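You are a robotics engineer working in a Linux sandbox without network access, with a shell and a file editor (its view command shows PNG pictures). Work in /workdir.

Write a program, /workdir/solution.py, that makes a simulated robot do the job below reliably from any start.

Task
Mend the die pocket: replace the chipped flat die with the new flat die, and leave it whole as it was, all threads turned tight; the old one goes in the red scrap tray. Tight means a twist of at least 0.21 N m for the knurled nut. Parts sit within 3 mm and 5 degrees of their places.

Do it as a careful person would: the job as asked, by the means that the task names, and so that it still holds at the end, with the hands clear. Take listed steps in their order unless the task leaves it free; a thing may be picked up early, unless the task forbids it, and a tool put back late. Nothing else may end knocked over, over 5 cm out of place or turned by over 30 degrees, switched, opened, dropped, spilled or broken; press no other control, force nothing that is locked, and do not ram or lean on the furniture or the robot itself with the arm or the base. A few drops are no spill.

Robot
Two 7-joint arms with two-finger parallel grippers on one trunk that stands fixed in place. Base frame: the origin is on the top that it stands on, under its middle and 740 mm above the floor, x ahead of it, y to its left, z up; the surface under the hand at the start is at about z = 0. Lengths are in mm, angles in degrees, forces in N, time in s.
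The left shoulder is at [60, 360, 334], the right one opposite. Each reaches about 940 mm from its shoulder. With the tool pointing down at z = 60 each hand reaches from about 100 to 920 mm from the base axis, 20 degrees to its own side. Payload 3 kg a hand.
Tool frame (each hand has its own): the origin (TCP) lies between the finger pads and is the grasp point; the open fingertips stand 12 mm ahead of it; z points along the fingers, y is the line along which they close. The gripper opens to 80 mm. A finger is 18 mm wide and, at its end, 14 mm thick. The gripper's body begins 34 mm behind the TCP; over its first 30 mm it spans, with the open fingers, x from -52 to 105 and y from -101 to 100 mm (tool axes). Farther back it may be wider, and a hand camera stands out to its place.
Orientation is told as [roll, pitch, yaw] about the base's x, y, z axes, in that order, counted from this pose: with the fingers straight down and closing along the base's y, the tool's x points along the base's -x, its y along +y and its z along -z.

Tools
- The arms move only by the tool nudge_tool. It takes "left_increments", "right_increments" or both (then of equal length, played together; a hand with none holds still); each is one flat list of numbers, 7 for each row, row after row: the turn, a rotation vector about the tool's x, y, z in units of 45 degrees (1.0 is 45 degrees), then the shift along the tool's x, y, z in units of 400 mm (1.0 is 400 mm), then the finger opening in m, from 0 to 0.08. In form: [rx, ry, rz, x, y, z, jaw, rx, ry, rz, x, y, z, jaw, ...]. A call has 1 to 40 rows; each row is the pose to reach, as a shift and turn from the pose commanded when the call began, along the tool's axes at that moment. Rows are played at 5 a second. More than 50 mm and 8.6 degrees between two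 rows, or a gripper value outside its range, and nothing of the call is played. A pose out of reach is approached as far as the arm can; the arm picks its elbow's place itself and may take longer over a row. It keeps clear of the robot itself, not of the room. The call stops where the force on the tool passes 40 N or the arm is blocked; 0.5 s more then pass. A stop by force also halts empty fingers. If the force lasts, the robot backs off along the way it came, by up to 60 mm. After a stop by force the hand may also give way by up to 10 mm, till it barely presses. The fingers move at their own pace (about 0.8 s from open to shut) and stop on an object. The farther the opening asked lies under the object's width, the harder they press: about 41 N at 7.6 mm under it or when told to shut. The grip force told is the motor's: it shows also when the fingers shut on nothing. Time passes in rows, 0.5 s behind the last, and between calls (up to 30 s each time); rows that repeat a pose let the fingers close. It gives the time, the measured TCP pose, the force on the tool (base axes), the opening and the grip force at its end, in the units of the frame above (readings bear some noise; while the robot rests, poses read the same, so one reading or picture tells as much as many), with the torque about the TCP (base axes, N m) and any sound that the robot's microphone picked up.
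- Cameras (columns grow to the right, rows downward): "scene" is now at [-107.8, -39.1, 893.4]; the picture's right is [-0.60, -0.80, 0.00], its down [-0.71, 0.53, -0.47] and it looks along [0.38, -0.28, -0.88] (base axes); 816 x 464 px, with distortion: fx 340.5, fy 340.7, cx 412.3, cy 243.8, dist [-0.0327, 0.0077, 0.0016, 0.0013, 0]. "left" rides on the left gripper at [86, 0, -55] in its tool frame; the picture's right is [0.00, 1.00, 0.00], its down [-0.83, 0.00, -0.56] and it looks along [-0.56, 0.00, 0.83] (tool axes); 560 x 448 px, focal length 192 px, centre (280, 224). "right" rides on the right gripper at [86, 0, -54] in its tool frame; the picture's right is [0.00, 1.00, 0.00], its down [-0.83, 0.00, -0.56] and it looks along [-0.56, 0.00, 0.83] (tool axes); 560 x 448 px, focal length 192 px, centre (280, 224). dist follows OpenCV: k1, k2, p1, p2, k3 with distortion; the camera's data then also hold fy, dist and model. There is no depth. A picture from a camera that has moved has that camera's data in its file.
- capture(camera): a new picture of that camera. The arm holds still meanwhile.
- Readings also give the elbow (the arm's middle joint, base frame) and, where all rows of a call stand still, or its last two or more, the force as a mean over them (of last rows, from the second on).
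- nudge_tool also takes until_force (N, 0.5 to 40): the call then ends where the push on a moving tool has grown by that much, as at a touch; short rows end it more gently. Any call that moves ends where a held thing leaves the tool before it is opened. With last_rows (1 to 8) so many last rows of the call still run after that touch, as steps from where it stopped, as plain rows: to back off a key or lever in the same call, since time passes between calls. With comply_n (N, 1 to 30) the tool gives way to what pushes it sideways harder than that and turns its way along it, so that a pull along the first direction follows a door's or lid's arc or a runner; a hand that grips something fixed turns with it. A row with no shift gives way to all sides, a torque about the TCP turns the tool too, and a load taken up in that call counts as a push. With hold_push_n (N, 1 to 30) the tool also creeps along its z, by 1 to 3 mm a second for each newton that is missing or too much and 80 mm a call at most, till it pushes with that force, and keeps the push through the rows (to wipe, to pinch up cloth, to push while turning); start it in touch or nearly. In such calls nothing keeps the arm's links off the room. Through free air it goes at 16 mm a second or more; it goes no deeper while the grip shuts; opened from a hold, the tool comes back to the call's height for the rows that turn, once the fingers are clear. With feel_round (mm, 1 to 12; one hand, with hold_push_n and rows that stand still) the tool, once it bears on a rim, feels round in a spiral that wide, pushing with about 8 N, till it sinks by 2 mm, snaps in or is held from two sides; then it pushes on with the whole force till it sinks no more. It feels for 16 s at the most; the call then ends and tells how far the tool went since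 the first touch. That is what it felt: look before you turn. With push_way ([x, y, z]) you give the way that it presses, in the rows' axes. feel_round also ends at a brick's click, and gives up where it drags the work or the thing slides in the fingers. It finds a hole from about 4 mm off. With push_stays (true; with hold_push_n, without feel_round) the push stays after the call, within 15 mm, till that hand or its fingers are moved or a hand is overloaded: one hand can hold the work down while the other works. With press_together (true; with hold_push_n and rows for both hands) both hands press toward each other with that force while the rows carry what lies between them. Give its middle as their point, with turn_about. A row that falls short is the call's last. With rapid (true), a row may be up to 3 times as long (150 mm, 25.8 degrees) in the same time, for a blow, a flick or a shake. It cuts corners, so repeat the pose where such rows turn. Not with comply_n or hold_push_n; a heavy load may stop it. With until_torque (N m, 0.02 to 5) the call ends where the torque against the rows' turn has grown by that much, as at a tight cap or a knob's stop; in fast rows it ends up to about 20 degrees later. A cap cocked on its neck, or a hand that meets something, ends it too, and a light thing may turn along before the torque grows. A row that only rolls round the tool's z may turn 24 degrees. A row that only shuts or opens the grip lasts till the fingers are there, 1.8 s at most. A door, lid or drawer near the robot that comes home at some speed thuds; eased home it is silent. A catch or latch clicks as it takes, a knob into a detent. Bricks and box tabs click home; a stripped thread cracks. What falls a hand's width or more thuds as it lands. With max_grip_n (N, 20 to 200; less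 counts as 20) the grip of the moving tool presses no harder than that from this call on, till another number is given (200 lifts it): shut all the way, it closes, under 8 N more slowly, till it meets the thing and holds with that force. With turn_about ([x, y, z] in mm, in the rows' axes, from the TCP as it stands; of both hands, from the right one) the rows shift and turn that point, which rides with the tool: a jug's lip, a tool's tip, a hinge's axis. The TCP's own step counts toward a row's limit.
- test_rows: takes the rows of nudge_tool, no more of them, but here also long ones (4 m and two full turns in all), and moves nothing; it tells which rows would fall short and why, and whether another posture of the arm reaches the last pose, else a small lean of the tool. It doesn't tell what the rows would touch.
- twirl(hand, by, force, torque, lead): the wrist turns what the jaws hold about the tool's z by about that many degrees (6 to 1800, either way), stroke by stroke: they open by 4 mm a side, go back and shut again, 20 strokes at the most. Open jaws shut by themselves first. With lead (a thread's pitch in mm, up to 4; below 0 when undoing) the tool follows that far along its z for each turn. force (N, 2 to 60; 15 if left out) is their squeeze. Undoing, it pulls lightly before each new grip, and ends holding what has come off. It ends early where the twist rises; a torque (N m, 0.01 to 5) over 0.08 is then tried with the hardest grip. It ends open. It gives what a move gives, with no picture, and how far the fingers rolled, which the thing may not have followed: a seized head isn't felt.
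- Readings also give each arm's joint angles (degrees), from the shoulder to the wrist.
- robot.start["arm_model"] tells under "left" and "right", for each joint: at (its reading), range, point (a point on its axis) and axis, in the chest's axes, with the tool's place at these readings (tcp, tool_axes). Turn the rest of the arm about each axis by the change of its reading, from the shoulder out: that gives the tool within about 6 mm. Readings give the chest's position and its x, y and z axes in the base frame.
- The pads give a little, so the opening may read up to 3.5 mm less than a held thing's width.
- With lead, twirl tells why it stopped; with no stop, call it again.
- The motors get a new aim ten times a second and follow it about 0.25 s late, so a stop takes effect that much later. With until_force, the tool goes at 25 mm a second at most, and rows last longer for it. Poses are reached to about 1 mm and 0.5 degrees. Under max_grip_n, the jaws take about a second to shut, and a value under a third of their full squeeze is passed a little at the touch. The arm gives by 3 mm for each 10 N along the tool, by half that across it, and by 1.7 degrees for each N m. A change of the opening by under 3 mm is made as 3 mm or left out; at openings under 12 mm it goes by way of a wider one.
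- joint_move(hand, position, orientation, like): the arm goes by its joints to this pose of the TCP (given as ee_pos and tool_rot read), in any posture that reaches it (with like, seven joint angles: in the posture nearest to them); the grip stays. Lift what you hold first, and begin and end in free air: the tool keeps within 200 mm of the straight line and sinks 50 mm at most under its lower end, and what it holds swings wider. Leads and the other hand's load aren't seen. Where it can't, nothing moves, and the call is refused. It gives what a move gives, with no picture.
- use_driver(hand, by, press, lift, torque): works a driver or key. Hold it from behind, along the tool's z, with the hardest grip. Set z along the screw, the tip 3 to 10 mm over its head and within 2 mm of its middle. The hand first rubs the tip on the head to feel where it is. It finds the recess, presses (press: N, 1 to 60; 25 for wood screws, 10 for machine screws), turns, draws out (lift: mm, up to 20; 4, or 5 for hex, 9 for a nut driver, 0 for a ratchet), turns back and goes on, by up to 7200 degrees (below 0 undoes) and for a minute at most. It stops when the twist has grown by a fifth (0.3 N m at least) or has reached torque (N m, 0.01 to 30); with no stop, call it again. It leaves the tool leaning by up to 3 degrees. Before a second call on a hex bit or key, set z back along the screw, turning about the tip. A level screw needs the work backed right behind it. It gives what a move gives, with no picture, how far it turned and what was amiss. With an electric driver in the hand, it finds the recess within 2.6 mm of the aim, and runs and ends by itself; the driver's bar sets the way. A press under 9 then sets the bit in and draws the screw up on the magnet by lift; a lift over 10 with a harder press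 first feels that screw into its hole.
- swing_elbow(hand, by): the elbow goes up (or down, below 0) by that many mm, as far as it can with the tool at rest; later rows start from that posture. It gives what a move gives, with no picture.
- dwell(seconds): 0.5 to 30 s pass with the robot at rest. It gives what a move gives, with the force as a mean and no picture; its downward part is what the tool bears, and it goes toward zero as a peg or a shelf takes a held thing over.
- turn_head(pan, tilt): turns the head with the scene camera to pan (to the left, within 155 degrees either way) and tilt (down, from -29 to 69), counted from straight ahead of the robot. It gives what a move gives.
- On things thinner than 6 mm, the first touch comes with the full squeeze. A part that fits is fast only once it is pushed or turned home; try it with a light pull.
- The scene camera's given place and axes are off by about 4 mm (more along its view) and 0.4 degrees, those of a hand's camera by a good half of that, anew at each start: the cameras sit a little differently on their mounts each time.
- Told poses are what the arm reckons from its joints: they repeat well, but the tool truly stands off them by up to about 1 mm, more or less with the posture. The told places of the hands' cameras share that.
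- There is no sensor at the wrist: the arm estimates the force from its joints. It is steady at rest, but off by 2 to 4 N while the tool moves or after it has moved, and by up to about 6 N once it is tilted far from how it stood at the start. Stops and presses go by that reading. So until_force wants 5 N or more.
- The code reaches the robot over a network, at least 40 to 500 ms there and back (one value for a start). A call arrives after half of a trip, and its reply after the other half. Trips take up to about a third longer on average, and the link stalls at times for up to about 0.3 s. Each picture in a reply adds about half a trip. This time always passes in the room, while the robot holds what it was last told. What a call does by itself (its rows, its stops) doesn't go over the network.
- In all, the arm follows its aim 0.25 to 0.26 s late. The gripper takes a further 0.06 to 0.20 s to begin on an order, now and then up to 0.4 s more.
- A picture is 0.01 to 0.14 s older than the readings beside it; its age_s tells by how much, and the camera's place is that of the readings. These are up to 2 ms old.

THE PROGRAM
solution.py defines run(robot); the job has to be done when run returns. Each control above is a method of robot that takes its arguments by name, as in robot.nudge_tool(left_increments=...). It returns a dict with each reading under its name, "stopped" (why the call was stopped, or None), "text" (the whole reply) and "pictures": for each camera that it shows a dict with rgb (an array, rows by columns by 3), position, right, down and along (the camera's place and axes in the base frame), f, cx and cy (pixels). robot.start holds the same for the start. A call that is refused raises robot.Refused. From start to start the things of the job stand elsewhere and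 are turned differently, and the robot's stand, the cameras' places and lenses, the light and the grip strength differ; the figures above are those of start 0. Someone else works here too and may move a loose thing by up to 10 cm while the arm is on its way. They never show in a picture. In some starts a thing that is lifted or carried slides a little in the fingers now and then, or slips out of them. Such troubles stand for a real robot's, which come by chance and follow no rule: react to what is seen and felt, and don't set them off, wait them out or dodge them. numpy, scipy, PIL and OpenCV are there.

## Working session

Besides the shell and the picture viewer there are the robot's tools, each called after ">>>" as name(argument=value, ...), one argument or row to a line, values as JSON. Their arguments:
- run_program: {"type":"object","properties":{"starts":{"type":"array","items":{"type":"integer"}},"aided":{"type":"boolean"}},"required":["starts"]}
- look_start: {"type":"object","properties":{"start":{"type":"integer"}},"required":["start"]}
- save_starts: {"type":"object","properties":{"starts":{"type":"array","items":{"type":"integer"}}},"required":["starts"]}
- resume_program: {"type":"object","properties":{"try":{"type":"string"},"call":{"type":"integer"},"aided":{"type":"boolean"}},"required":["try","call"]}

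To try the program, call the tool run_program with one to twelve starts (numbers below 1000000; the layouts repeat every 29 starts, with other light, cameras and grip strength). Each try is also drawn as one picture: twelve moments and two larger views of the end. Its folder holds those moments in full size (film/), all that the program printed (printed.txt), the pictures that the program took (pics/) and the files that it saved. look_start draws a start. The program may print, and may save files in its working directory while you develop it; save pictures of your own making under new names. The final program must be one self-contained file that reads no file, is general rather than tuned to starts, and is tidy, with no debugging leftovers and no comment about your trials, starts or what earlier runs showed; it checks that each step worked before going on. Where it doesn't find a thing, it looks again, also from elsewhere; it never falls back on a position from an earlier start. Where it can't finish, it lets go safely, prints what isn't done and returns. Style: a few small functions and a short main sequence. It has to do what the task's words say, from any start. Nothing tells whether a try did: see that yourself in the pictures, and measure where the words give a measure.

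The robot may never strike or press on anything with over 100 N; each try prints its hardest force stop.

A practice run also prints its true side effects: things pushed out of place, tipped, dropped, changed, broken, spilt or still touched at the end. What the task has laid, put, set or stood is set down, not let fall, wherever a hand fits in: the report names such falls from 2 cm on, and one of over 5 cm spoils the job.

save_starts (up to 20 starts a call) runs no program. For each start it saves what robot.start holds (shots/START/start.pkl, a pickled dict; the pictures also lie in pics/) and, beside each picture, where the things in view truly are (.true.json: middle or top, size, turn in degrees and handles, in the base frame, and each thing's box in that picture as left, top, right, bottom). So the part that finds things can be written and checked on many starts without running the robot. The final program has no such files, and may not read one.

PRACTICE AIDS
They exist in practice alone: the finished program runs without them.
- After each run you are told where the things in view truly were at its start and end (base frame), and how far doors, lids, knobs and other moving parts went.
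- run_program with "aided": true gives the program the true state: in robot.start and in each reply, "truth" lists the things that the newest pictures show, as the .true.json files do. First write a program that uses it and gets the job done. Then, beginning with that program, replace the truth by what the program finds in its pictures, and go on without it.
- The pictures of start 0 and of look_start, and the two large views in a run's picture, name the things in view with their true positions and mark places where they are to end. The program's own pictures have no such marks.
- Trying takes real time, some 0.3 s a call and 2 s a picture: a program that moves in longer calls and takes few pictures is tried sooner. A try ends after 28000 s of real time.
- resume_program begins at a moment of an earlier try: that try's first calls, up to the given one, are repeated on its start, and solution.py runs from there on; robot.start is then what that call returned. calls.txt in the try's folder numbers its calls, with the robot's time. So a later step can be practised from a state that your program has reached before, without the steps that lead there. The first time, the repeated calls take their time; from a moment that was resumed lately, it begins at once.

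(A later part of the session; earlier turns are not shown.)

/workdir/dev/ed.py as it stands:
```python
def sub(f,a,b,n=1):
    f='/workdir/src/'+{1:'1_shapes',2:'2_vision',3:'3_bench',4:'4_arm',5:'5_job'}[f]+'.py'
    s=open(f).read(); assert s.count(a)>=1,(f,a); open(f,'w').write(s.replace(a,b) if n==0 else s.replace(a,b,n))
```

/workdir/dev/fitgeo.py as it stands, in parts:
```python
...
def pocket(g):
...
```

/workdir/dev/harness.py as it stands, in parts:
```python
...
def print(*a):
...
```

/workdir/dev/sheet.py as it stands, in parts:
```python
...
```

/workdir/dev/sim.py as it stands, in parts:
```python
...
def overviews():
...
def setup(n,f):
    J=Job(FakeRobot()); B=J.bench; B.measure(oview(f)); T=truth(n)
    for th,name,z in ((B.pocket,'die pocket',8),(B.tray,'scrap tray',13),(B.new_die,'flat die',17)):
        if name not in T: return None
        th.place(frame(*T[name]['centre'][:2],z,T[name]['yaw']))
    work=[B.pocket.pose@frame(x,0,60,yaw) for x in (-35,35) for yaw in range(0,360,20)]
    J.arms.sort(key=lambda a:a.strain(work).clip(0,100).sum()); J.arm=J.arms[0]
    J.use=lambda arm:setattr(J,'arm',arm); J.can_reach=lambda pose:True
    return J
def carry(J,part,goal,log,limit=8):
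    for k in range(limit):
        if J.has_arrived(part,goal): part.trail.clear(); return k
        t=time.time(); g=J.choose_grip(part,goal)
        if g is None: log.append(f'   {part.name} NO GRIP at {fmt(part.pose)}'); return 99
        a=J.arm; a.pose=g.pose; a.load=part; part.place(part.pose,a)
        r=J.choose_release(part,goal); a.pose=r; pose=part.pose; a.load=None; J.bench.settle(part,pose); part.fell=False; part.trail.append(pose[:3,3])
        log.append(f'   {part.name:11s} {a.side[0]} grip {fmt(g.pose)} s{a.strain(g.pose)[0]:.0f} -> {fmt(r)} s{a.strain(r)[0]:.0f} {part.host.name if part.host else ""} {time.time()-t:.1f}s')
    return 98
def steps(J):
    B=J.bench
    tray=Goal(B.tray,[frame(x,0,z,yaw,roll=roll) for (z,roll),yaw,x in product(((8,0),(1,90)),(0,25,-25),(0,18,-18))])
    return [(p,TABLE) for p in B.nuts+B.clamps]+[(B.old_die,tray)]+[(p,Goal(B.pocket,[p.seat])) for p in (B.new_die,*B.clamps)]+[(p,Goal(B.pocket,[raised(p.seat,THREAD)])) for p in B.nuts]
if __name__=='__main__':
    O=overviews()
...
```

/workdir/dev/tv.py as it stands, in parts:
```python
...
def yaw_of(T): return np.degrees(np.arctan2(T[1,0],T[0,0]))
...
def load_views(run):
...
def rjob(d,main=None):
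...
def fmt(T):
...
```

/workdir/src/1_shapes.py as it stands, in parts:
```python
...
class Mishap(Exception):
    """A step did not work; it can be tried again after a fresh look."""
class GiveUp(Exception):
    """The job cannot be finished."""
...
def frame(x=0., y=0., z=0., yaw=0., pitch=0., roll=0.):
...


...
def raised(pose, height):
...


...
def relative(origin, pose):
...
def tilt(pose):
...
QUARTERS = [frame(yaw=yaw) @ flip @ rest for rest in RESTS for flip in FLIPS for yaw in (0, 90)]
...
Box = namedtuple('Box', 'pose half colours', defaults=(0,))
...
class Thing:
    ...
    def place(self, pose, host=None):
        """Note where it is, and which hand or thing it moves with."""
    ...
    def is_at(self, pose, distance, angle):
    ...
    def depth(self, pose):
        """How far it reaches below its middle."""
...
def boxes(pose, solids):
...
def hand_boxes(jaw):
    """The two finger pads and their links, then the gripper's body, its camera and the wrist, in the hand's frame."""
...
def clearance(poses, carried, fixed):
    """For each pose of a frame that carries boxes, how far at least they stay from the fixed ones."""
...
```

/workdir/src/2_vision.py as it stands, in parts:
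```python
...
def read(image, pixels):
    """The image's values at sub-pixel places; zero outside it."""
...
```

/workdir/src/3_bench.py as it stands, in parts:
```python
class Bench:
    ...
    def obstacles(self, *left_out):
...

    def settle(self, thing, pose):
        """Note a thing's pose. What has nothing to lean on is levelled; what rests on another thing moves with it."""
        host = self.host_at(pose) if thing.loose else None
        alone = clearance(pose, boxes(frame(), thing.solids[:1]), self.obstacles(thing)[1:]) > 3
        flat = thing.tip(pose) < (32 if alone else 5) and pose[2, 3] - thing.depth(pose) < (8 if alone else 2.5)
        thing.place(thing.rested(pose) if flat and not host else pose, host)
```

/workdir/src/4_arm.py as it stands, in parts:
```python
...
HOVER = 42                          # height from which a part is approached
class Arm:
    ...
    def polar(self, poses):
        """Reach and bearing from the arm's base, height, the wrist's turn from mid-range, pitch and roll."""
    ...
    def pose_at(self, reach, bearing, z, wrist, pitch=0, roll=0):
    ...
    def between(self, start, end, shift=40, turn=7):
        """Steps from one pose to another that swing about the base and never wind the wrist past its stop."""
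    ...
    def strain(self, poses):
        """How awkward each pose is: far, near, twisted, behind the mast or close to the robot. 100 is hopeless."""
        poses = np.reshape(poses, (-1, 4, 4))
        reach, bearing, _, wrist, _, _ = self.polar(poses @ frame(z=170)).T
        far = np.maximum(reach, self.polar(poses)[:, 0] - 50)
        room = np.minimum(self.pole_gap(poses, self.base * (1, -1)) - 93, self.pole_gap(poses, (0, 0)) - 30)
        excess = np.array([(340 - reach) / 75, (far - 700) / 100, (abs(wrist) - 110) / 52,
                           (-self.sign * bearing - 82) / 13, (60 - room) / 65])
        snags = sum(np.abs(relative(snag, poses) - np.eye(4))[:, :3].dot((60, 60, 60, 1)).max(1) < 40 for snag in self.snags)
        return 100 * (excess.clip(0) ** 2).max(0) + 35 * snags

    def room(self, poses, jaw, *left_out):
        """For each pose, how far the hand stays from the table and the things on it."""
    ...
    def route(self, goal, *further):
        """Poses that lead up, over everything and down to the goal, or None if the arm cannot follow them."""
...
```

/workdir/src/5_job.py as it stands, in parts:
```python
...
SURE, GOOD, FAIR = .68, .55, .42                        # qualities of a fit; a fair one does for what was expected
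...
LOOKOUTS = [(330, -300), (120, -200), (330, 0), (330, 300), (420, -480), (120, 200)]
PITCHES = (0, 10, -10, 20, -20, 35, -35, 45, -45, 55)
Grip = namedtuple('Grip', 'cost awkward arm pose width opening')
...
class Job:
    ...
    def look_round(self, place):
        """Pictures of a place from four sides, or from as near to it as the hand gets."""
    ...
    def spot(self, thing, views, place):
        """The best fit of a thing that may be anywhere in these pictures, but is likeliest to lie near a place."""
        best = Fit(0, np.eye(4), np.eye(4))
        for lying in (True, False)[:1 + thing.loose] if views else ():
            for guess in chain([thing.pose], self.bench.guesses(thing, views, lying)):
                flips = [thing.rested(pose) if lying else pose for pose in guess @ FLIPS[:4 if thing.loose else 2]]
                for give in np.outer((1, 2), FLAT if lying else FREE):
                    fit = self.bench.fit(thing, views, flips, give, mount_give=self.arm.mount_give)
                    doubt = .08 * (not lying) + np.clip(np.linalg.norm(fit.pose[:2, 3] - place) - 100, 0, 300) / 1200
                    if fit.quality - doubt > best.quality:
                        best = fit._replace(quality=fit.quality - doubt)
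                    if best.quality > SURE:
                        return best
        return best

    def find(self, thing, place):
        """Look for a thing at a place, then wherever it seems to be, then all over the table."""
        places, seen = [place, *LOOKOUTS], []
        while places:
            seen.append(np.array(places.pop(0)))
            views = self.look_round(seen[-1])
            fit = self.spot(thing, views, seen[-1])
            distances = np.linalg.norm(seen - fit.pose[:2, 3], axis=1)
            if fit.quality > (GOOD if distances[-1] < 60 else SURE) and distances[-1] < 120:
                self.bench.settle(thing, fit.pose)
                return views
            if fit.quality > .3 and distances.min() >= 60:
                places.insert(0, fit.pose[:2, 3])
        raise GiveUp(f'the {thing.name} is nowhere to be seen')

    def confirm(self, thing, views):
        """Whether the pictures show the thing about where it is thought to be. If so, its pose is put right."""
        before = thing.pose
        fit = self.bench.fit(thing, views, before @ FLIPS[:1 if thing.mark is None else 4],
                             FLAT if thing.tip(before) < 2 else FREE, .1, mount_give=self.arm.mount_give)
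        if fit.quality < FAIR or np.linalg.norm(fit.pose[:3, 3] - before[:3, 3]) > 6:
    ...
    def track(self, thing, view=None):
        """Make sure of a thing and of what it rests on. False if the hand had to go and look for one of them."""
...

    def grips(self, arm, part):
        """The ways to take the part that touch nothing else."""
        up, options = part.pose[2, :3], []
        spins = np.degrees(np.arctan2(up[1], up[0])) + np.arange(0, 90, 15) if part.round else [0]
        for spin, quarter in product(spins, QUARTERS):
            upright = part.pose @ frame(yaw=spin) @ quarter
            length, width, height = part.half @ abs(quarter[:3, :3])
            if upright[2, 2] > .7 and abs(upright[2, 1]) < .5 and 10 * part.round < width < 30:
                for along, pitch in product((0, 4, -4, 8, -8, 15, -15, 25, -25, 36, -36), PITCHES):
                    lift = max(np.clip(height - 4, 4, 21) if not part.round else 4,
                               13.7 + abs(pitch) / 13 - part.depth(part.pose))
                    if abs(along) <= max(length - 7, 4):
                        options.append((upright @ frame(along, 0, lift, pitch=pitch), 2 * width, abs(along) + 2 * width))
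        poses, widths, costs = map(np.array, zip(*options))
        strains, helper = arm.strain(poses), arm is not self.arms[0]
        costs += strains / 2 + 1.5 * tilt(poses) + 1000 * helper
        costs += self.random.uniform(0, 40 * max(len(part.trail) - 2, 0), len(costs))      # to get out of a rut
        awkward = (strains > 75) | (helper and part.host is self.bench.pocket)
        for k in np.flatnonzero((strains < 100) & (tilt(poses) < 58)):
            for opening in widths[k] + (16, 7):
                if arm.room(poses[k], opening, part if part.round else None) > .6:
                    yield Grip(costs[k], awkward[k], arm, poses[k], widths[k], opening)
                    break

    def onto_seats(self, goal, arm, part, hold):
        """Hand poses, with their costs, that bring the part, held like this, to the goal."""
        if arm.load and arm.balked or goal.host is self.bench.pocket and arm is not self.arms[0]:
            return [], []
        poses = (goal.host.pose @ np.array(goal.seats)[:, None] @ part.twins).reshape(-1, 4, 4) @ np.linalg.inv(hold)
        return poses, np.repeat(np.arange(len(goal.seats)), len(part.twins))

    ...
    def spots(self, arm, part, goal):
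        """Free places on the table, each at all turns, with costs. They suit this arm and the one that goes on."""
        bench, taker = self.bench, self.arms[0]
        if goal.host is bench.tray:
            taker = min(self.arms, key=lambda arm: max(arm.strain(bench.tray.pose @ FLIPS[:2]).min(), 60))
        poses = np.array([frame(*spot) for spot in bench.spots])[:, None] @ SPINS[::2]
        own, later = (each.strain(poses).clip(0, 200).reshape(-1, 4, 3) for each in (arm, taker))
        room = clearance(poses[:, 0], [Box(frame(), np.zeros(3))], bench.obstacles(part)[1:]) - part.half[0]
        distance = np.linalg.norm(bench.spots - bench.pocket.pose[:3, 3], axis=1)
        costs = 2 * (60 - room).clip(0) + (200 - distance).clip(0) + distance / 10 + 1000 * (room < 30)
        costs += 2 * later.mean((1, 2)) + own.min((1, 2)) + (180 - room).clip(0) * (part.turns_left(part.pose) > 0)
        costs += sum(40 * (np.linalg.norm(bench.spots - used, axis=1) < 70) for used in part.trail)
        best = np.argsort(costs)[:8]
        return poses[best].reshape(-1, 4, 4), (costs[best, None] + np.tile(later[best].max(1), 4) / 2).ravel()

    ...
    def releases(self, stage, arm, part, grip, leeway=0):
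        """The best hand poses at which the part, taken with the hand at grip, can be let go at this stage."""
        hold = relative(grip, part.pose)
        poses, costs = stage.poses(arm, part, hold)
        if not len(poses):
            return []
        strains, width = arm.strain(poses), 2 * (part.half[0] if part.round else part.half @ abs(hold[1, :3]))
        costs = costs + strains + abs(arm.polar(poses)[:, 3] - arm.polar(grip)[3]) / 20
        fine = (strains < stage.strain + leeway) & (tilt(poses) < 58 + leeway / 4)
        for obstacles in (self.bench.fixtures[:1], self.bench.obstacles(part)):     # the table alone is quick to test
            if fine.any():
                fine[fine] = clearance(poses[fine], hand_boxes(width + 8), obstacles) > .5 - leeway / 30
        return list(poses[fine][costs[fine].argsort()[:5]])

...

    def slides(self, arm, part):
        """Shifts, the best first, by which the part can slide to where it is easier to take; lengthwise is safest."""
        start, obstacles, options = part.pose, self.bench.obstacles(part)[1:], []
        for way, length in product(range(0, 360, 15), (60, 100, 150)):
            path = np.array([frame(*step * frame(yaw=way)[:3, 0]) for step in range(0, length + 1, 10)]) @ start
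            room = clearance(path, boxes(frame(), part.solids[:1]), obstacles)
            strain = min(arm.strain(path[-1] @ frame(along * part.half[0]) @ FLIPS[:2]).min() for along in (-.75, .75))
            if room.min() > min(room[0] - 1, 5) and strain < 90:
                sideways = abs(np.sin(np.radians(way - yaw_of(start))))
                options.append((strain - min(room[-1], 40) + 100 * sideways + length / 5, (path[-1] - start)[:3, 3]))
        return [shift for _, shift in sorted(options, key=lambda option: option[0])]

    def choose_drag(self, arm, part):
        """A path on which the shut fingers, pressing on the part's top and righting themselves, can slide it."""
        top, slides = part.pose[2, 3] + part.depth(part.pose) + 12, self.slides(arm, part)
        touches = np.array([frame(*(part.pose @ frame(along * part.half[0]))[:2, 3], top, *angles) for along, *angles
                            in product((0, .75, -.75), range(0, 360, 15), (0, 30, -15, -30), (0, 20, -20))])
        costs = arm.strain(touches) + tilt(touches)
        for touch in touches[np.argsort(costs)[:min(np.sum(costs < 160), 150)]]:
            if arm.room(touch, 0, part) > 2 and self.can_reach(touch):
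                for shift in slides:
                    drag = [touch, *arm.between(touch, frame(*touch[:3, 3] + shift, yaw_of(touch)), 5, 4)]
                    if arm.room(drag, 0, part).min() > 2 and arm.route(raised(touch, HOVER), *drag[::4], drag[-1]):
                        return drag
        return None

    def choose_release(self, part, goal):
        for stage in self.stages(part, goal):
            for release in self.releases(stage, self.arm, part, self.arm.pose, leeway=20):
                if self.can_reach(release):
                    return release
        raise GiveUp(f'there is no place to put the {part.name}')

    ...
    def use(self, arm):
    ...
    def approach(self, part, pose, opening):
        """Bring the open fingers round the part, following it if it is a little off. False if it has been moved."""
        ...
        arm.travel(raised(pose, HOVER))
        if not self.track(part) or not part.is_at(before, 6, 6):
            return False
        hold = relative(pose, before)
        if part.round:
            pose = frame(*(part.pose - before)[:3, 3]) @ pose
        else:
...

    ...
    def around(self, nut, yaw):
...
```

```bash
cd /workdir && cp -r src /tmp/src_bak3 && python - <<'E'
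import sys; sys.path.insert(0,'dev')
from ed import sub
# forearm height
sub(4,'''        """How awkward each pose is: far, near, twisted, behind the mast or close to the robot. 100 is hopeless."""
        poses = np.reshape(poses, (-1, 4, 4))
        reach, bearing, _, wrist, _, _ = self.polar(poses @ frame(z=170)).T
        far = np.maximum(reach, self.polar(poses)[:, 0] - 50)
''','''        """How awkward each pose is: near, far, twisted, behind the mast, by the robot or low at the wrist. 100 is hopeless."""
        poses = np.reshape(poses, (-1, 4, 4))
        reach, bearing, height, wrist, _, _ = self.polar(poses @ frame(z=170)).T
        ahead = self.polar(poses)[:, 0] - reach
''')
sub(4,'''(far - 700) / 100, (abs(wrist) - 110) / 52,
                           (-self.sign * bearing - 82) / 13, (60 - room) / 65])''','''(reach + (ahead - 50).clip(0) - 700) / 100, (abs(wrist) - 110) / 52,
                           (-self.sign * bearing - 82) / 13, (60 - room) / 65, (145 + ahead / 2 - height) / 50])''')
# plausibility
sub(3,'''    def settle(self, thing, pose):''','''    def gaps(self, thing, poses):
        """For each pose of a thing, how far its body is from all but the table."""
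        return clearance(poses, boxes(frame(), thing.solids[:1]), self.obstacles(thing)[1:])

    def floats(self, thing, pose):
        return abs(pose[2, 3] - thing.depth(pose)) > 7 and self.gaps(thing, pose)[0] > 3

    def settle(self, thing, pose):''')
sub(3,"alone = clearance(pose, boxes(frame(), thing.solids[:1]), self.obstacles(thing)[1:]) > 3","alone = self.gaps(thing, pose)[0] > 3")
sub(5,'''                    doubt = .08 * (not lying) + np.clip(np.linalg.norm(fit.pose[:2, 3] - place) - 100, 0, 300) / 1200
''','''                    doubt = (.08 * (not lying) + .15 * self.bench.floats(thing, fit.pose)
                             + np.clip(np.linalg.norm(fit.pose[:2, 3] - place) - 100, 0, 300) / 1200)
''')
sub(5,'''        """Look for a thing at a place, then wherever it seems to be, then all over the table."""
        places, seen = [place, *LOOKOUTS], []
        while places:
            seen.append(np.array(places.pop(0)))
            views = self.look_round(seen[-1])
            fit = self.spot(thing, views, seen[-1])
            distances = np.linalg.norm(seen - fit.pose[:2, 3], axis=1)
            if fit.quality > (GOOD if distances[-1] < 60 else SURE) and distances[-1] < 120:
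                self.bench.settle(thing, fit.pose)
                return views
            if fit.quality > .3 and distances.min() >= 60:
                places.insert(0, fit.pose[:2, 3])
        raise GiveUp(f'the {thing.name} is nowhere to be seen')
''','''        """Look for a thing at a place, then wherever it seems to be, then all over the table."""
        places, seen, finds = [place, *LOOKOUTS], [], []
        while places:
            seen.append(np.array(places.pop(0)))
            views = self.look_round(seen[-1])
            fit = self.spot(thing, views, seen[-1])
            distances = np.linalg.norm(seen - fit.pose[:2, 3], axis=1)
            if fit.quality > FAIR and distances[-1] < 120:
                finds.append((fit, views))
                if thing.is_at(fit.pose, 8, 10) or fit.quality > (GOOD if distances[-1] < 60 else SURE):
                    break
            if fit.quality > .3 and distances.min() >= 60:
                places.insert(0, fit.pose[:2, 3])
        if not finds:
            raise GiveUp(f'the {thing.name} is nowhere to be seen')
        fit, views = max(finds, key=lambda find: find[0].quality)
        self.bench.settle(thing, fit.pose)
        return views
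''')
sub(5,'''        if not self.track(part) or not part.is_at(before, 6, 6):
            return False
''','''        if not self.track(part) or not part.is_at(before, 6, 6):
            arm.snags.append(pose)
            return False
''')
# spots
sub(5,'''        room = clearance(poses[:, 0], [Box(frame(), np.zeros(3))], bench.obstacles(part)[1:]) - part.half[0]
''','''        room = np.min([clearance(poses[:, 0], [Box(frame(), np.zeros(3))], obstacles) - margin for obstacles, margin
                       in ((bench.around(part), part.half[0]), (bench.fixtures[1:], 60))], axis=0)
''')
sub(5,'''        best = np.argsort(costs)[:8]
''','''        best = []
        for k in np.argsort(costs):
            if len(best) < 7 and (np.linalg.norm(bench.spots[best] - bench.spots[k], axis=1) > 70).all():
                best.append(k)
''')
sub(5,"costs[fine].argsort()[:5]","costs[fine].argsort()[:12]")
sub(5,"raise GiveUp(f'there is no place to put the {part.name}')","raise Mishap(f'there is no place to put the {part.name}')")
# grips and drags
s=open('src/5_job.py').read()
a=s.index('    def grips(self, arm, part):'); b=s.index('    def onto_seats(')
s=s[:a]+'''    def pinches(self, part):
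        """Hand poses from above that have the part between the fingers, each with its width there and a cost."""
        up, options = part.pose[2, :3], []
        spins = np.degrees(np.arctan2(up[1], up[0])) + np.arange(0, 90, 15) if part.round else [0]
        for spin, quarter in product(spins, QUARTERS):
            upright = part.pose @ frame(yaw=spin) @ quarter
            length, width, height = part.half @ abs(quarter[:3, :3])
            if upright[2, 2] > .5 and abs(upright[2, 1]) < .75 and 10 * part.round < width < 30:
                for along, pitch in product((0, 4, -4, 8, -8, 15, -15, 25, -25, 36, -36), PITCHES):
                    lift = max(np.clip(height - 4, 4, 21) if not part.round else 4,
                               13.7 + abs(pitch) / 13 - part.depth(part.pose))
                    pose = upright @ frame(along, 0, lift, pitch=pitch)
                    if abs(along) <= max(length - 7, 4) and tilt(pose) < 58:
                        options.append((pose, 2 * width, abs(along) + 2 * width + 1.5 * tilt(pose) + 100 * abs(pose[2, 1])))
        return map(np.array, zip(*options))

    def grips(self, arm, part):
        """The ways to take the part that touch nothing else."""
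        poses, widths, costs = self.pinches(part)
        strains, helper = arm.strain(poses), arm is not self.arms[0]
        costs += strains / 2 + 1000 * helper
        costs += self.random.uniform(0, 40 * max(len(part.trail) - 2, 0), len(costs))      # to get out of a rut
        awkward = (strains > 75) | (abs(poses[:, 2, 1]) > .5) | (helper and part.host is self.bench.pocket)
        for k in np.flatnonzero(strains < 100):
            for opening in widths[k] + (16, 7):
                if arm.room(poses[k], opening, part if part.round else None) > .6:
                    yield Grip(costs[k], awkward[k], arm, poses[k], widths[k], opening)
                    break

'''+s[b:]
a=s.index('    def slides(self, arm, part):'); b=s.index('    def choose_release(')
s=s[:a]+'''    def slides(self, arm, part):
        """Shifts, the best first, by which the part can slide to where it is easier to take; lengthwise is safest."""
        poses, widths, costs = self.pinches(part)
        hands, options = poses[np.argsort(costs + 3 * tilt(poses))[:24]], []
        for way, length in product(range(0, 360, 15), (30, 60, 100, 150)):
            shifts = np.array([frame(*step * frame(yaw=way)[:3, 0]) for step in range(0, length + 1, 10)])
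            gaps = self.bench.gaps(part, shifts @ part.pose)
            if gaps.min() > min(gaps[0] - 1, 5):
                cramp = 4 * (12 - arm.room(raised(shifts[-1] @ hands, 12), widths.min() + 16, part)).clip(0)
                sideways = abs(np.sin(np.radians(way - yaw_of(part.pose)))) * (part.half[0] - part.half[1])
                options.append(((arm.strain(shifts[-1] @ hands) + cramp).min() + 3 * sideways + length / 5, shifts[-1]))
        return [shift for cost, shift in sorted(options, key=lambda option: option[0]) if cost < 200]

    def choose_drag(self, arm, part):
        """A path on which the shut fingers, pressing on the part's top, can slide it. They right themselves if they can."""
        top = part.pose[2, 3] + part.depth(frame(roll=180) @ part.pose) + 12
        touches = np.array([frame(*(part.pose @ frame(along * (part.half[0] - part.half[1])))[:2, 3], top, *angles)
                            for along, *angles in product({0, .95 * (not part.round), -.95 * (not part.round)},
                                                          range(0, 360, 15), (0, 15, 30, -15, -30), (0, 20, -20))])
        costs = arm.strain(touches) + tilt(touches) + 1000 * (arm.room(touches, 0, part) < 2)
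        touches = list(filter(self.can_reach, touches[np.argsort(costs)[:min(np.sum(costs < 160), 40)]]))
        for shift, touch in product(self.slides(arm, part) if touches else (), touches):
            for end in (shift @ frame(*touch[:3, 3], yaw_of(touch)), shift @ touch):
                if arm.room(end, 0, part) > 2:
                    drag = [touch, *arm.between(touch, end, 5, 4)]
                    if arm.room(drag, 0, part).min() > 2 and arm.route(raised(touch, HOVER), *drag[::4], end):
                        return drag
        return None

'''+s[b:]
open('src/5_job.py','w').write(s)
E
cat > dev/t42.py <<'E'
import sys; sys.path.insert(0,'/workdir/dev')
from tv import *
V=load_views('/workdir/runs/035_start42'); d=V[101]
J=rjob(d,'left'); B=J.bench
nut=B.nuts[0]; nut.place(frame(361.6,-13.1,5,-43.4,0,180))
for k in range(4):
    a=J.arms[0]
    g=list(J.grips(a,nut)); print(a.side,len(g), fmt(nut.pose))
    if g: break
    t=time.time(); print([np.round(s[:2,3]) for s in J.slides(a,nut)][:8], time.time()-t)
    dr=J.choose_drag(a,nut); print(dr and (fmt(dr[0]),fmt(dr[-1])),time.time()-t)
    if not dr: break
    nut.place(frame(*(dr[-1]-dr[0])[:3,3])@nut.pose)
E
python dev/t42.py
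```

```text
left 0 (361.6 -13.1 5.0 | -43.4 -0.0 180.0)
[array([58., 16.]), array([60.,  0.]), array([ 58., -16.]), array([52., 30.]), array([21., 21.]), array([15., 26.]), array([ 8., 29.]), array([ 0., 30.])] 0.7620871067047119
('(361.6 -13.1 28.0 | 15.0 15.0 0.0)', '(382.8 8.1 28.0 | 15.0 15.0 0.0)') 1.8307909965515137
left 0 (382.8 8.1 5.0 | -43.4 -0.0 180.0)
[array([29., -8.]), array([30.,  0.]), array([29.,  8.]), array([ 26., -15.]), array([-29.,   8.]), array([26., 15.]), array([-26.,  15.]), array([ -0., -30.])] 0.6612653732299805
('(382.8 8.1 28.0 | 0.0 15.0 0.0)', '(411.8 0.3 28.0 | -0.0 0.0 -0.0)') 1.612771987915039
left 4 (411.8 0.3 5.0 | -43.4 -0.0 180.0)
```

```bash
cd /workdir && python - <<'E'
import sys; sys.path.insert(0,'dev')
from ed import sub
sub(5,'''                cramp = 4 * (12 - arm.room(raised(shifts[-1] @ hands, 12), widths.min() + 16, part)).clip(0)
''','''                room = clearance(shifts[-1] @ hands, hand_boxes(widths.min() + 16), self.bench.obstacles(part)[1:])
''')
sub(5,"options.append(((arm.strain(shifts[-1] @ hands) + cramp).min() + 3 * sideways + length / 5, shifts[-1]))",
"cramp = (arm.strain(shifts[-1] @ hands) + 4 * (15 - room).clip(0)).min()\n                options.append((cramp + 3 * sideways + length / 5, shifts[-1]))")
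sub(5,'''        touches = np.array([frame(*(part.pose @ frame(along * (part.half[0] - part.half[1])))[:2, 3], top, *angles)
                            for along, *angles in product({0, .95 * (not part.round), -.95 * (not part.round)},
                                                          range(0, 360, 15), (0, 15, 30, -15, -30), (0, 20, -20))])
''','''        places = [part.pose @ frame(along * (part.half[0] - part.half[1])) for along in (0, .95, -.95)[:3 - 2 * part.round]]
        touches = np.array([frame(*place[:2, 3], top, *angles) for place, *angles
                            in product(places, range(0, 360, 15), (0, 15, 30, -15, -30), (0, 20, -20))])
''')
s=open('dev/sim.py').read()
s=s.replace("J.use=lambda arm:setattr(J,'arm',arm); J.can_reach=lambda pose:True","""def use(arm):
        if arm is not J.arm: J.arm.pose=J.arm.pose_at(480,90*J.arm.sign,400,45*J.arm.sign)
        J.arm=arm
    J.use=use
    for a in J.arms: a.pose=a.pose_at(480,90*a.sign,400,45*a.sign); a.jaw=40""")
s=s.replace("""        if g is None: log.append(f'   {part.name} NO GRIP at {fmt(part.pose)}'); return 99
        a=J.arm; a.pose=g.pose; a.load=part; part.place(part.pose,a)
        r=J.choose_release(part,goal); a.pose=r; pose=part.pose; a.load=None;""","""        if g is None:
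            for a in J.arms:
                J.use(a); dr=J.choose_drag(a,part)
                if dr: break
            else: log.append(f'   {part.name} NO GRIP at {fmt(part.pose)}'); return 99
            log.append(f'   {part.name} DRAG {a.side[0]} {fmt(dr[0])} -> {fmt(dr[-1])} {time.time()-t:.1f}s'); part.place(frame(*(dr[-1]-dr[0])[:3,3])@part.pose); a.pose=raised(dr[-1],HOVER); continue
        a=J.arm; a.pose=g.pose; a.load=part; part.place(part.pose,a); a.jaw=0; a.pose=raised(a.pose,HOVER)
        try: r=J.choose_release(part,goal)
        except Mishap: log.append(f'   {part.name} NO PLACE'); a.load=None; return 97
        a.pose=r; pose=part.pose; a.load=None; a.jaw=40; a.pose=raised(r,HOVER);""")
open('dev/sim.py','w').write(s)
E
python dev/t42.py; (python dev/sim.py $(seq 0 14) > /tmp/s1.txt 2>&1 & python dev/sim.py $(seq 15 28) > /tmp/s2.txt 2>&1; wait); cat /tmp/s1.txt /tmp/s2.txt
```

```text
left 0 (361.6 -13.1 5.0 | -43.4 -0.0 180.0)
[array([52., 30.]), array([58., 16.]), array([ 58., -16.]), array([60.,  0.]), array([ 8., 29.]), array([ 0., 30.]), array([-8., 29.]), array([ 52., -30.])] 0.7196485996246338
('(361.6 -13.1 28.0 | 15.0 15.0 0.0)', '(369.4 15.9 28.0 | 15.0 15.0 0.0)') 1.7141623497009277
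left 0 (369.4 15.9 5.0 | -43.4 -0.0 180.0)
[array([ 52., -30.]), array([ 42., -42.]), array([-29.,   8.]), array([  8., -29.]), array([ 15., -26.]), array([29., -8.]), array([ -0., -30.]), array([ 26., -15.])] 0.6643240451812744
('(369.4 15.9 28.0 | 0.0 30.0 0.0)', '(421.3 -14.1 28.0 | -0.0 0.0 -0.0)') 1.9981532096862793
left 2 (421.3 -14.1 5.0 | -43.4 -0.0 180.0)
0 left [1, 1, 1, 1, 1, 1, 1, 1, 1, 1] 17s max strain 72
1 left [1, 1, 1, 1, 1, 1, 1, 1, 1, 1] 17s max strain 0
2 left [1, 1, 1, 1, 1, 1, 1, 1, 1, 1] 14s max strain 1
3 left [1, 1, 1, 1, 1, 1, 1, 1, 1, 1] 15s max strain 6
4 left [1, 1, 1, 1, 1, 1, 1, 1, 1, 1] 13s max strain 54
5 no truth
6 left [1, 1, 1, 1, 1, 1, 1, 1, 1, 1] 15s max strain 3
7 left [1, 1, 1, 1, 1, 1, 1, 1, 1, 1] 13s max strain 72
8 left [1, 1, 1, 1, 1, 2, 1, 1, 1, 1] 12s max strain 14
   chipped die l grip (230.5 -114.1 46.0 | -106.0 0.0 0.0) s0 -> (400.0 80.0 34.0 | -90.0 0.0 0.0) s0 scrap tray 0.7s
   new die     r grip (448.0 -421.0 30.0 | -17.0 0.0 0.0) s0 -> (400.0 -120.0 30.0 | 30.0 0.0 -0.0) s0  0.5s
   new die     l grip (400.0 -120.0 30.0 | 30.0 0.0 -0.0) s14 -> (230.5 -114.1 46.0 | -106.0 0.0 0.0) s0 die pocket 0.8s
9 no truth
10 left [1, 1, 1, 1, 1, 1, 1, 1, 1, 1] 13s max strain 50
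11 left [1, 1, 1, 1, 1, 2, 1, 1, 1, 1] 12s max strain 43
   chipped die l grip (295.4 -135.8 46.0 | -75.0 0.0 0.0) s0 -> (400.0 180.0 34.0 | -90.0 0.0 0.0) s0 scrap tray 1.0s
   new die     l grip (181.6 -242.4 30.0 | -171.0 0.0 0.0) s43 -> (341.2 -312.0 30.0 | -150.0 0.0 0.0) s8  0.3s
   new die     l grip (310.0 -330.0 30.0 | -150.0 0.0 0.0) s11 -> (295.4 -135.8 46.0 | -75.0 0.0 0.0) s0 die pocket 0.6s
12 left [1, 1, 1, 1, 1, 2, 1, 1, 1, 1] 15s max strain 68
   chipped die l grip (273.8 -79.6 46.0 | -161.0 0.0 0.0) s0 -> (350.0 130.0 34.0 | -90.0 0.0 0.0) s0 scrap tray 1.3s
   new die     l grip (68.6 -157.5 30.0 | 158.0 0.0 0.0) s68 -> (256.0 -240.0 30.0 | 0.0 0.0 0.0) s12  2.7s
   new die     l grip (220.0 -240.0 30.0 | 180.0 0.0 0.0) s9 -> (273.8 -79.6 46.0 | 19.0 0.0 -0.0) s12 die pocket 0.6s
13 left [1, 1, 1, 1, 1, 1, 1, 1, 1, 1] 14s max strain 9
14 left [1, 1, 1, 1, 1, 2, 1, 1, 1, 1] 15s max strain 33
   chipped die l grip (271.4 5.1 46.0 | -138.0 0.0 0.0) s0 -> (400.0 180.0 34.0 | -90.0 0.0 0.0) s0 scrap tray 1.2s
   new die DRAG l (207.0 -318.6 46.0 | -165.0 -15.0 0.0) -> (132.0 -188.7 46.0 | -165.0 0.0 -0.0) 2.1s
   new die     l grip (112.0 -162.1 30.0 | 127.0 0.0 0.0) s33 -> (271.4 5.1 46.0 | -138.0 0.0 0.0) s0 die pocket 0.4s
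15 right [1, 1, 1, 1, 1, 1, 1, 1, 1, 1] 31s max strain 29
16 left [1, 1, 1, 1, 1, 1, 1, 1, 1, 1] 15s max strain 16
17 right [1, 1, 1, 1, 1, 2, 1, 1, 1, 1] 15s max strain 46
   chipped die r grip (459.3 -286.9 46.0 | 98.0 0.0 0.0) s0 -> (278.0 -46.0 34.0 | 42.0 0.0 0.0) s0 scrap tray 1.1s
   new die     r grip (237.0 -194.0 30.0 | 2.0 20.0 0.0) s46 -> (220.0 120.0 30.0 | 60.0 20.0 0.0) s0  1.0s
   new die     r grip (220.0 120.0 30.0 | 60.0 0.0 0.0) s0 -> (459.3 -286.9 46.0 | -82.0 0.0 0.0) s28 die pocket 0.7s
18 right [1, 1, 1, 1, 1, 2, 1, 1, 1, 1] 15s max strain 68
   chipped die r grip (215.4 4.5 46.0 | 77.0 0.0 0.0) s0 -> (400.0 180.0 34.0 | 90.0 0.0 0.0) s0 scrap tray 1.1s
   new die     l grip (116.0 -176.7 30.0 | 2.0 35.0 -0.0) s68 -> (428.8 -228.0 30.0 | -150.0 35.0 0.0) s0  0.4s
   new die     r grip (460.0 -210.0 30.0 | 30.0 0.0 -0.0) s0 -> (215.4 4.5 46.0 | 77.0 0.0 0.0) s0 die pocket 1.0s
19 left [1, 1, 1, 1, 1, 1, 1, 1, 1, 1] 16s max strain 41
20 left [1, 1, 1, 1, 1, 1, 1, 1, 1, 1] 13s max strain 2
21 left [1, 1, 1, 1, 1, 1, 1, 1, 1, 1] 12s max strain 5
22 left [1, 1, 1, 1, 1, 2, 1, 1, 1, 1] 12s max strain 48
   chipped die l grip (208.2 -185.4 46.0 | -95.0 0.0 0.0) s0 -> (400.0 80.0 34.0 | -90.0 0.0 0.0) s0 scrap tray 0.7s
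   new die     r grip (324.0 -475.0 30.0 | -77.0 0.0 0.0) s48 -> (370.0 -180.0 30.0 | 30.0 0.0 -0.0) s0  0.4s
   new die     l grip (370.0 -180.0 30.0 | 30.0 0.0 -0.0) s23 -> (208.2 -185.4 46.0 | -95.0 0.0 0.0) s0 die pocket 0.9s
23 left [1, 1, 1, 1, 1, 1, 1, 1, 1, 1] 12s max strain 9
24 left [1, 1, 1, 1, 1, 1, 1, 1, 1, 1] 11s max strain 17
25 left [1, 1, 1, 1, 1, 1, 1, 1, 1, 1] 13s max strain 34
26 left [1, 1, 1, 1, 1, 1, 1, 1, 1, 1] 13s max strain 0
27 left [1, 1, 1, 1, 1, 1, 1, 1, 1, 1] 13s max strain 30
28 left [1, 1, 1, 1, 1, 2, 1, 1, 1, 1] 16s max strain 74
   chipped die l grip (175.2 -86.5 46.0 | -121.0 0.0 0.0) s0 -> (300.0 130.0 34.0 | -90.0 0.0 0.0) s1 scrap tray 0.8s
   new die DRAG l (33.8 -228.6 46.0 | -75.0 -15.0 0.0) -> (178.6 -267.5 46.0 | -75.0 0.0 0.0) 1.9s
   new die     l grip (217.4 -281.6 30.0 | -20.0 0.0 0.0) s74 -> (171.1 -93.4 46.0 | -121.0 0.0 0.0) s0 die pocket 0.4s
```

```bash
cd /workdir && cat > dev/sim3.py <<'E'
import sys; sys.path.insert(0,'/workdir/dev')
from sim import *
O=overviews(); rng=np.random.default_rng(int(sys.argv[1]))
ATT={'clamp':[('flat',frame()),('edge',frame(roll=90))],'nut':[('up',frame()),('upside',frame(roll=180)),('lean',frame(roll=43))],
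 'chipped die':[('side',frame(roll=90))]}
for n in map(int,sys.argv[2:]):
    if n not in O: continue
    J=setup(n,O[n])
    if J is None: continue
    B=J.bench; out=[]
    for p,g in steps(J)[:5]:
        log=[]
        name,A=ATT[p.name][rng.integers(len(ATT[p.name]))]
        for _ in range(10000):
            L=frame(*rng.uniform(-1,1,2)*(120,95),0,rng.uniform(0,360))
            T=B.pocket.pose@L@A; on=(abs(L[:2,3])<(68,40)).all()
            T=raised(T,p.depth(T)-T[2,3]+16.2*on)
            if B.gaps(p,T)[0]>0.1: break
        B.settle(p,T); p.fell=True
        t=time.time(); c=carry(J,p,g,log)
        out.append(f'{p.name} {name} {c} ({time.time()-t:.0f}s)')
        if c>2 or os.environ.get('V'): print(n,out[-1],fmt(T),'local',fmt(relative(B.pocket.pose,T))); print('\n'.join(log))
        if c>90: p.place(frame(2000,0,0))
    print(n,'; '.join(out),flush=True)
E
(timeout 560 python dev/sim3.py 1 $(seq 0 14) > /tmp/s1.txt 2>&1 & timeout 560 python dev/sim3.py 2 $(seq 15 28) > /tmp/s2.txt 2>&1; wait); cat /tmp/s1.txt /tmp/s2.txt
```

```text
0 nut upside 0 (0s); nut upside 0 (0s); clamp flat 0 (0s); clamp edge 0 (0s); chipped die side 2 (4s)
1 nut up 0 (0s); nut upside 0 (0s); clamp flat 0 (0s); clamp edge 0 (0s); chipped die side 2 (4s)
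2 nut upside 0 (0s); nut up 0 (0s); clamp edge 0 (0s); clamp edge 0 (0s); chipped die side 1 (1s)
3 nut up 0 (0s); nut upside 0 (0s); clamp edge 0 (0s); clamp edge 0 (0s); chipped die side 2 (2s)
4 nut upside 0 (0s); nut up 0 (0s); clamp flat 0 (0s); clamp edge 0 (0s); chipped die side 2 (3s)
6 nut upside 0 (0s); nut upside 0 (0s); clamp flat 0 (0s); clamp edge 0 (0s); chipped die side 1 (1s)
7 nut lean 0 (0s); nut upside 0 (0s); clamp edge 0 (0s); clamp edge 0 (0s); chipped die side 2 (5s)
8 nut up 0 (0s); nut lean 0 (0s); clamp edge 0 (0s); clamp flat 0 (0s); chipped die side 1 (1s)
10 nut up 0 (0s); nut upside 0 (0s); clamp edge 0 (0s); clamp edge 0 (0s); chipped die side 1 (1s)
11 nut upside 0 (0s); nut lean 0 (0s); clamp flat 0 (0s); clamp flat 0 (0s); chipped die side 1 (1s)
12 nut lean 0 (0s); nut up 0 (0s); clamp flat 0 (0s); clamp flat 0 (0s); chipped die side 2 (2s)
13 chipped die side 98 (18s) (353.4 2.8 10.0 | 149.7 -0.0 90.0) local (-37.9 83.6 2.0 | -156.3 0.0 90.0)
   chipped die DRAG l (324.7 19.6 32.0 | -105.0 0.0 0.0) -> (353.7 11.8 32.0 | -105.0 0.0 0.0) 3.1s
   chipped die DRAG l (382.4 -5.0 32.0 | 0.0 0.0 0.0) -> (390.2 -34.0 32.0 | -0.0 0.0 0.0) 2.2s
   chipped die DRAG l (418.9 -50.7 32.0 | 0.0 0.0 0.0) -> (397.7 -29.5 32.0 | 0.0 0.0 0.0) 2.0s
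   chipped die DRAG l (397.7 -29.5 32.0 | 0.0 0.0 0.0) -> (423.6 -44.5 32.0 | -0.0 0.0 -0.0) 2.1s
   chipped die DRAG l (366.2 -11.0 32.0 | -135.0 0.0 0.0) -> (340.2 4.0 32.0 | -135.0 0.0 0.0) 2.0s
   chipped die DRAG l (397.7 -29.5 32.0 | 0.0 0.0 0.0) -> (423.6 -44.5 32.0 | -0.0 0.0 -0.0) 2.1s
   chipped die DRAG l (366.2 -11.0 32.0 | -135.0 0.0 0.0) -> (340.2 4.0 32.0 | -135.0 0.0 0.0) 2.1s
   chipped die DRAG l (397.7 -29.5 32.0 | 0.0 0.0 0.0) -> (423.6 -44.5 32.0 | -0.0 0.0 -0.0) 2.1s
13 nut up 0 (0s); nut upside 0 (0s); clamp flat 0 (0s); clamp edge 0 (0s); chipped die side 98 (18s)
14 nut lean 0 (0s); nut lean 0 (0s); clamp edge 0 (0s); clamp edge 2 (5s); chipped die side 1 (1s)
15 nut lean 0 (0s); nut up 0 (0s); clamp edge 0 (0s); clamp edge 0 (0s); chipped die side 2 (2s)
16 nut upside 0 (0s); nut upside 0 (0s); clamp flat 0 (0s); clamp flat 0 (0s); chipped die side 1 (1s)
17 nut upside 99 (3s) (500.0 -285.6 21.2 | 95.5 -0.0 180.0) local (4.3 33.7 13.2 | 177.5 -0.0 180.0)
   nut NO GRIP at (500.0 -285.6 21.2 | 95.5 -0.0 180.0)
17 nut lean 0 (0s); nut upside 99 (3s); clamp edge 0 (0s); clamp edge 0 (0s); chipped die side 1 (1s)
18 nut up 0 (0s); nut lean 0 (0s); clamp flat 0 (0s); clamp flat 0 (0s); chipped die side 1 (1s)
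19 nut upside 0 (0s); nut upside 0 (0s); clamp edge 0 (0s); clamp flat 0 (0s); chipped die side 2 (5s)
20 nut up 0 (0s); nut up 0 (0s); clamp flat 0 (0s); clamp edge 0 (0s); chipped die side 1 (1s)
21 nut lean 0 (0s); nut up 0 (0s); clamp edge 0 (0s); clamp flat 0 (0s); chipped die side 1 (1s)
22 nut up 0 (0s); nut up 0 (0s); clamp edge 0 (0s); clamp flat 0 (0s); chipped die side 1 (1s)
23 nut lean 0 (0s); nut up 0 (0s); clamp edge 0 (0s); clamp edge 0 (0s); chipped die side 1 (1s)
24 nut up 0 (0s); nut lean 0 (0s); clamp flat 0 (0s); clamp flat 0 (0s); chipped die side 1 (1s)
25 nut lean 0 (0s); nut upside 0 (0s); clamp flat 0 (0s); clamp edge 0 (0s); chipped die side 1 (1s)
26 nut up 0 (0s); nut upside 0 (0s); clamp edge 0 (0s); clamp flat 0 (0s); chipped die side 1 (0s)
27 nut upside 0 (0s); nut upside 0 (0s); clamp edge 0 (0s); clamp edge 0 (0s); chipped die side 1 (1s)
28 nut up 0 (0s); nut upside 0 (0s); clamp edge 0 (0s); clamp edge 0 (0s); chipped die side 1 (1s)
```

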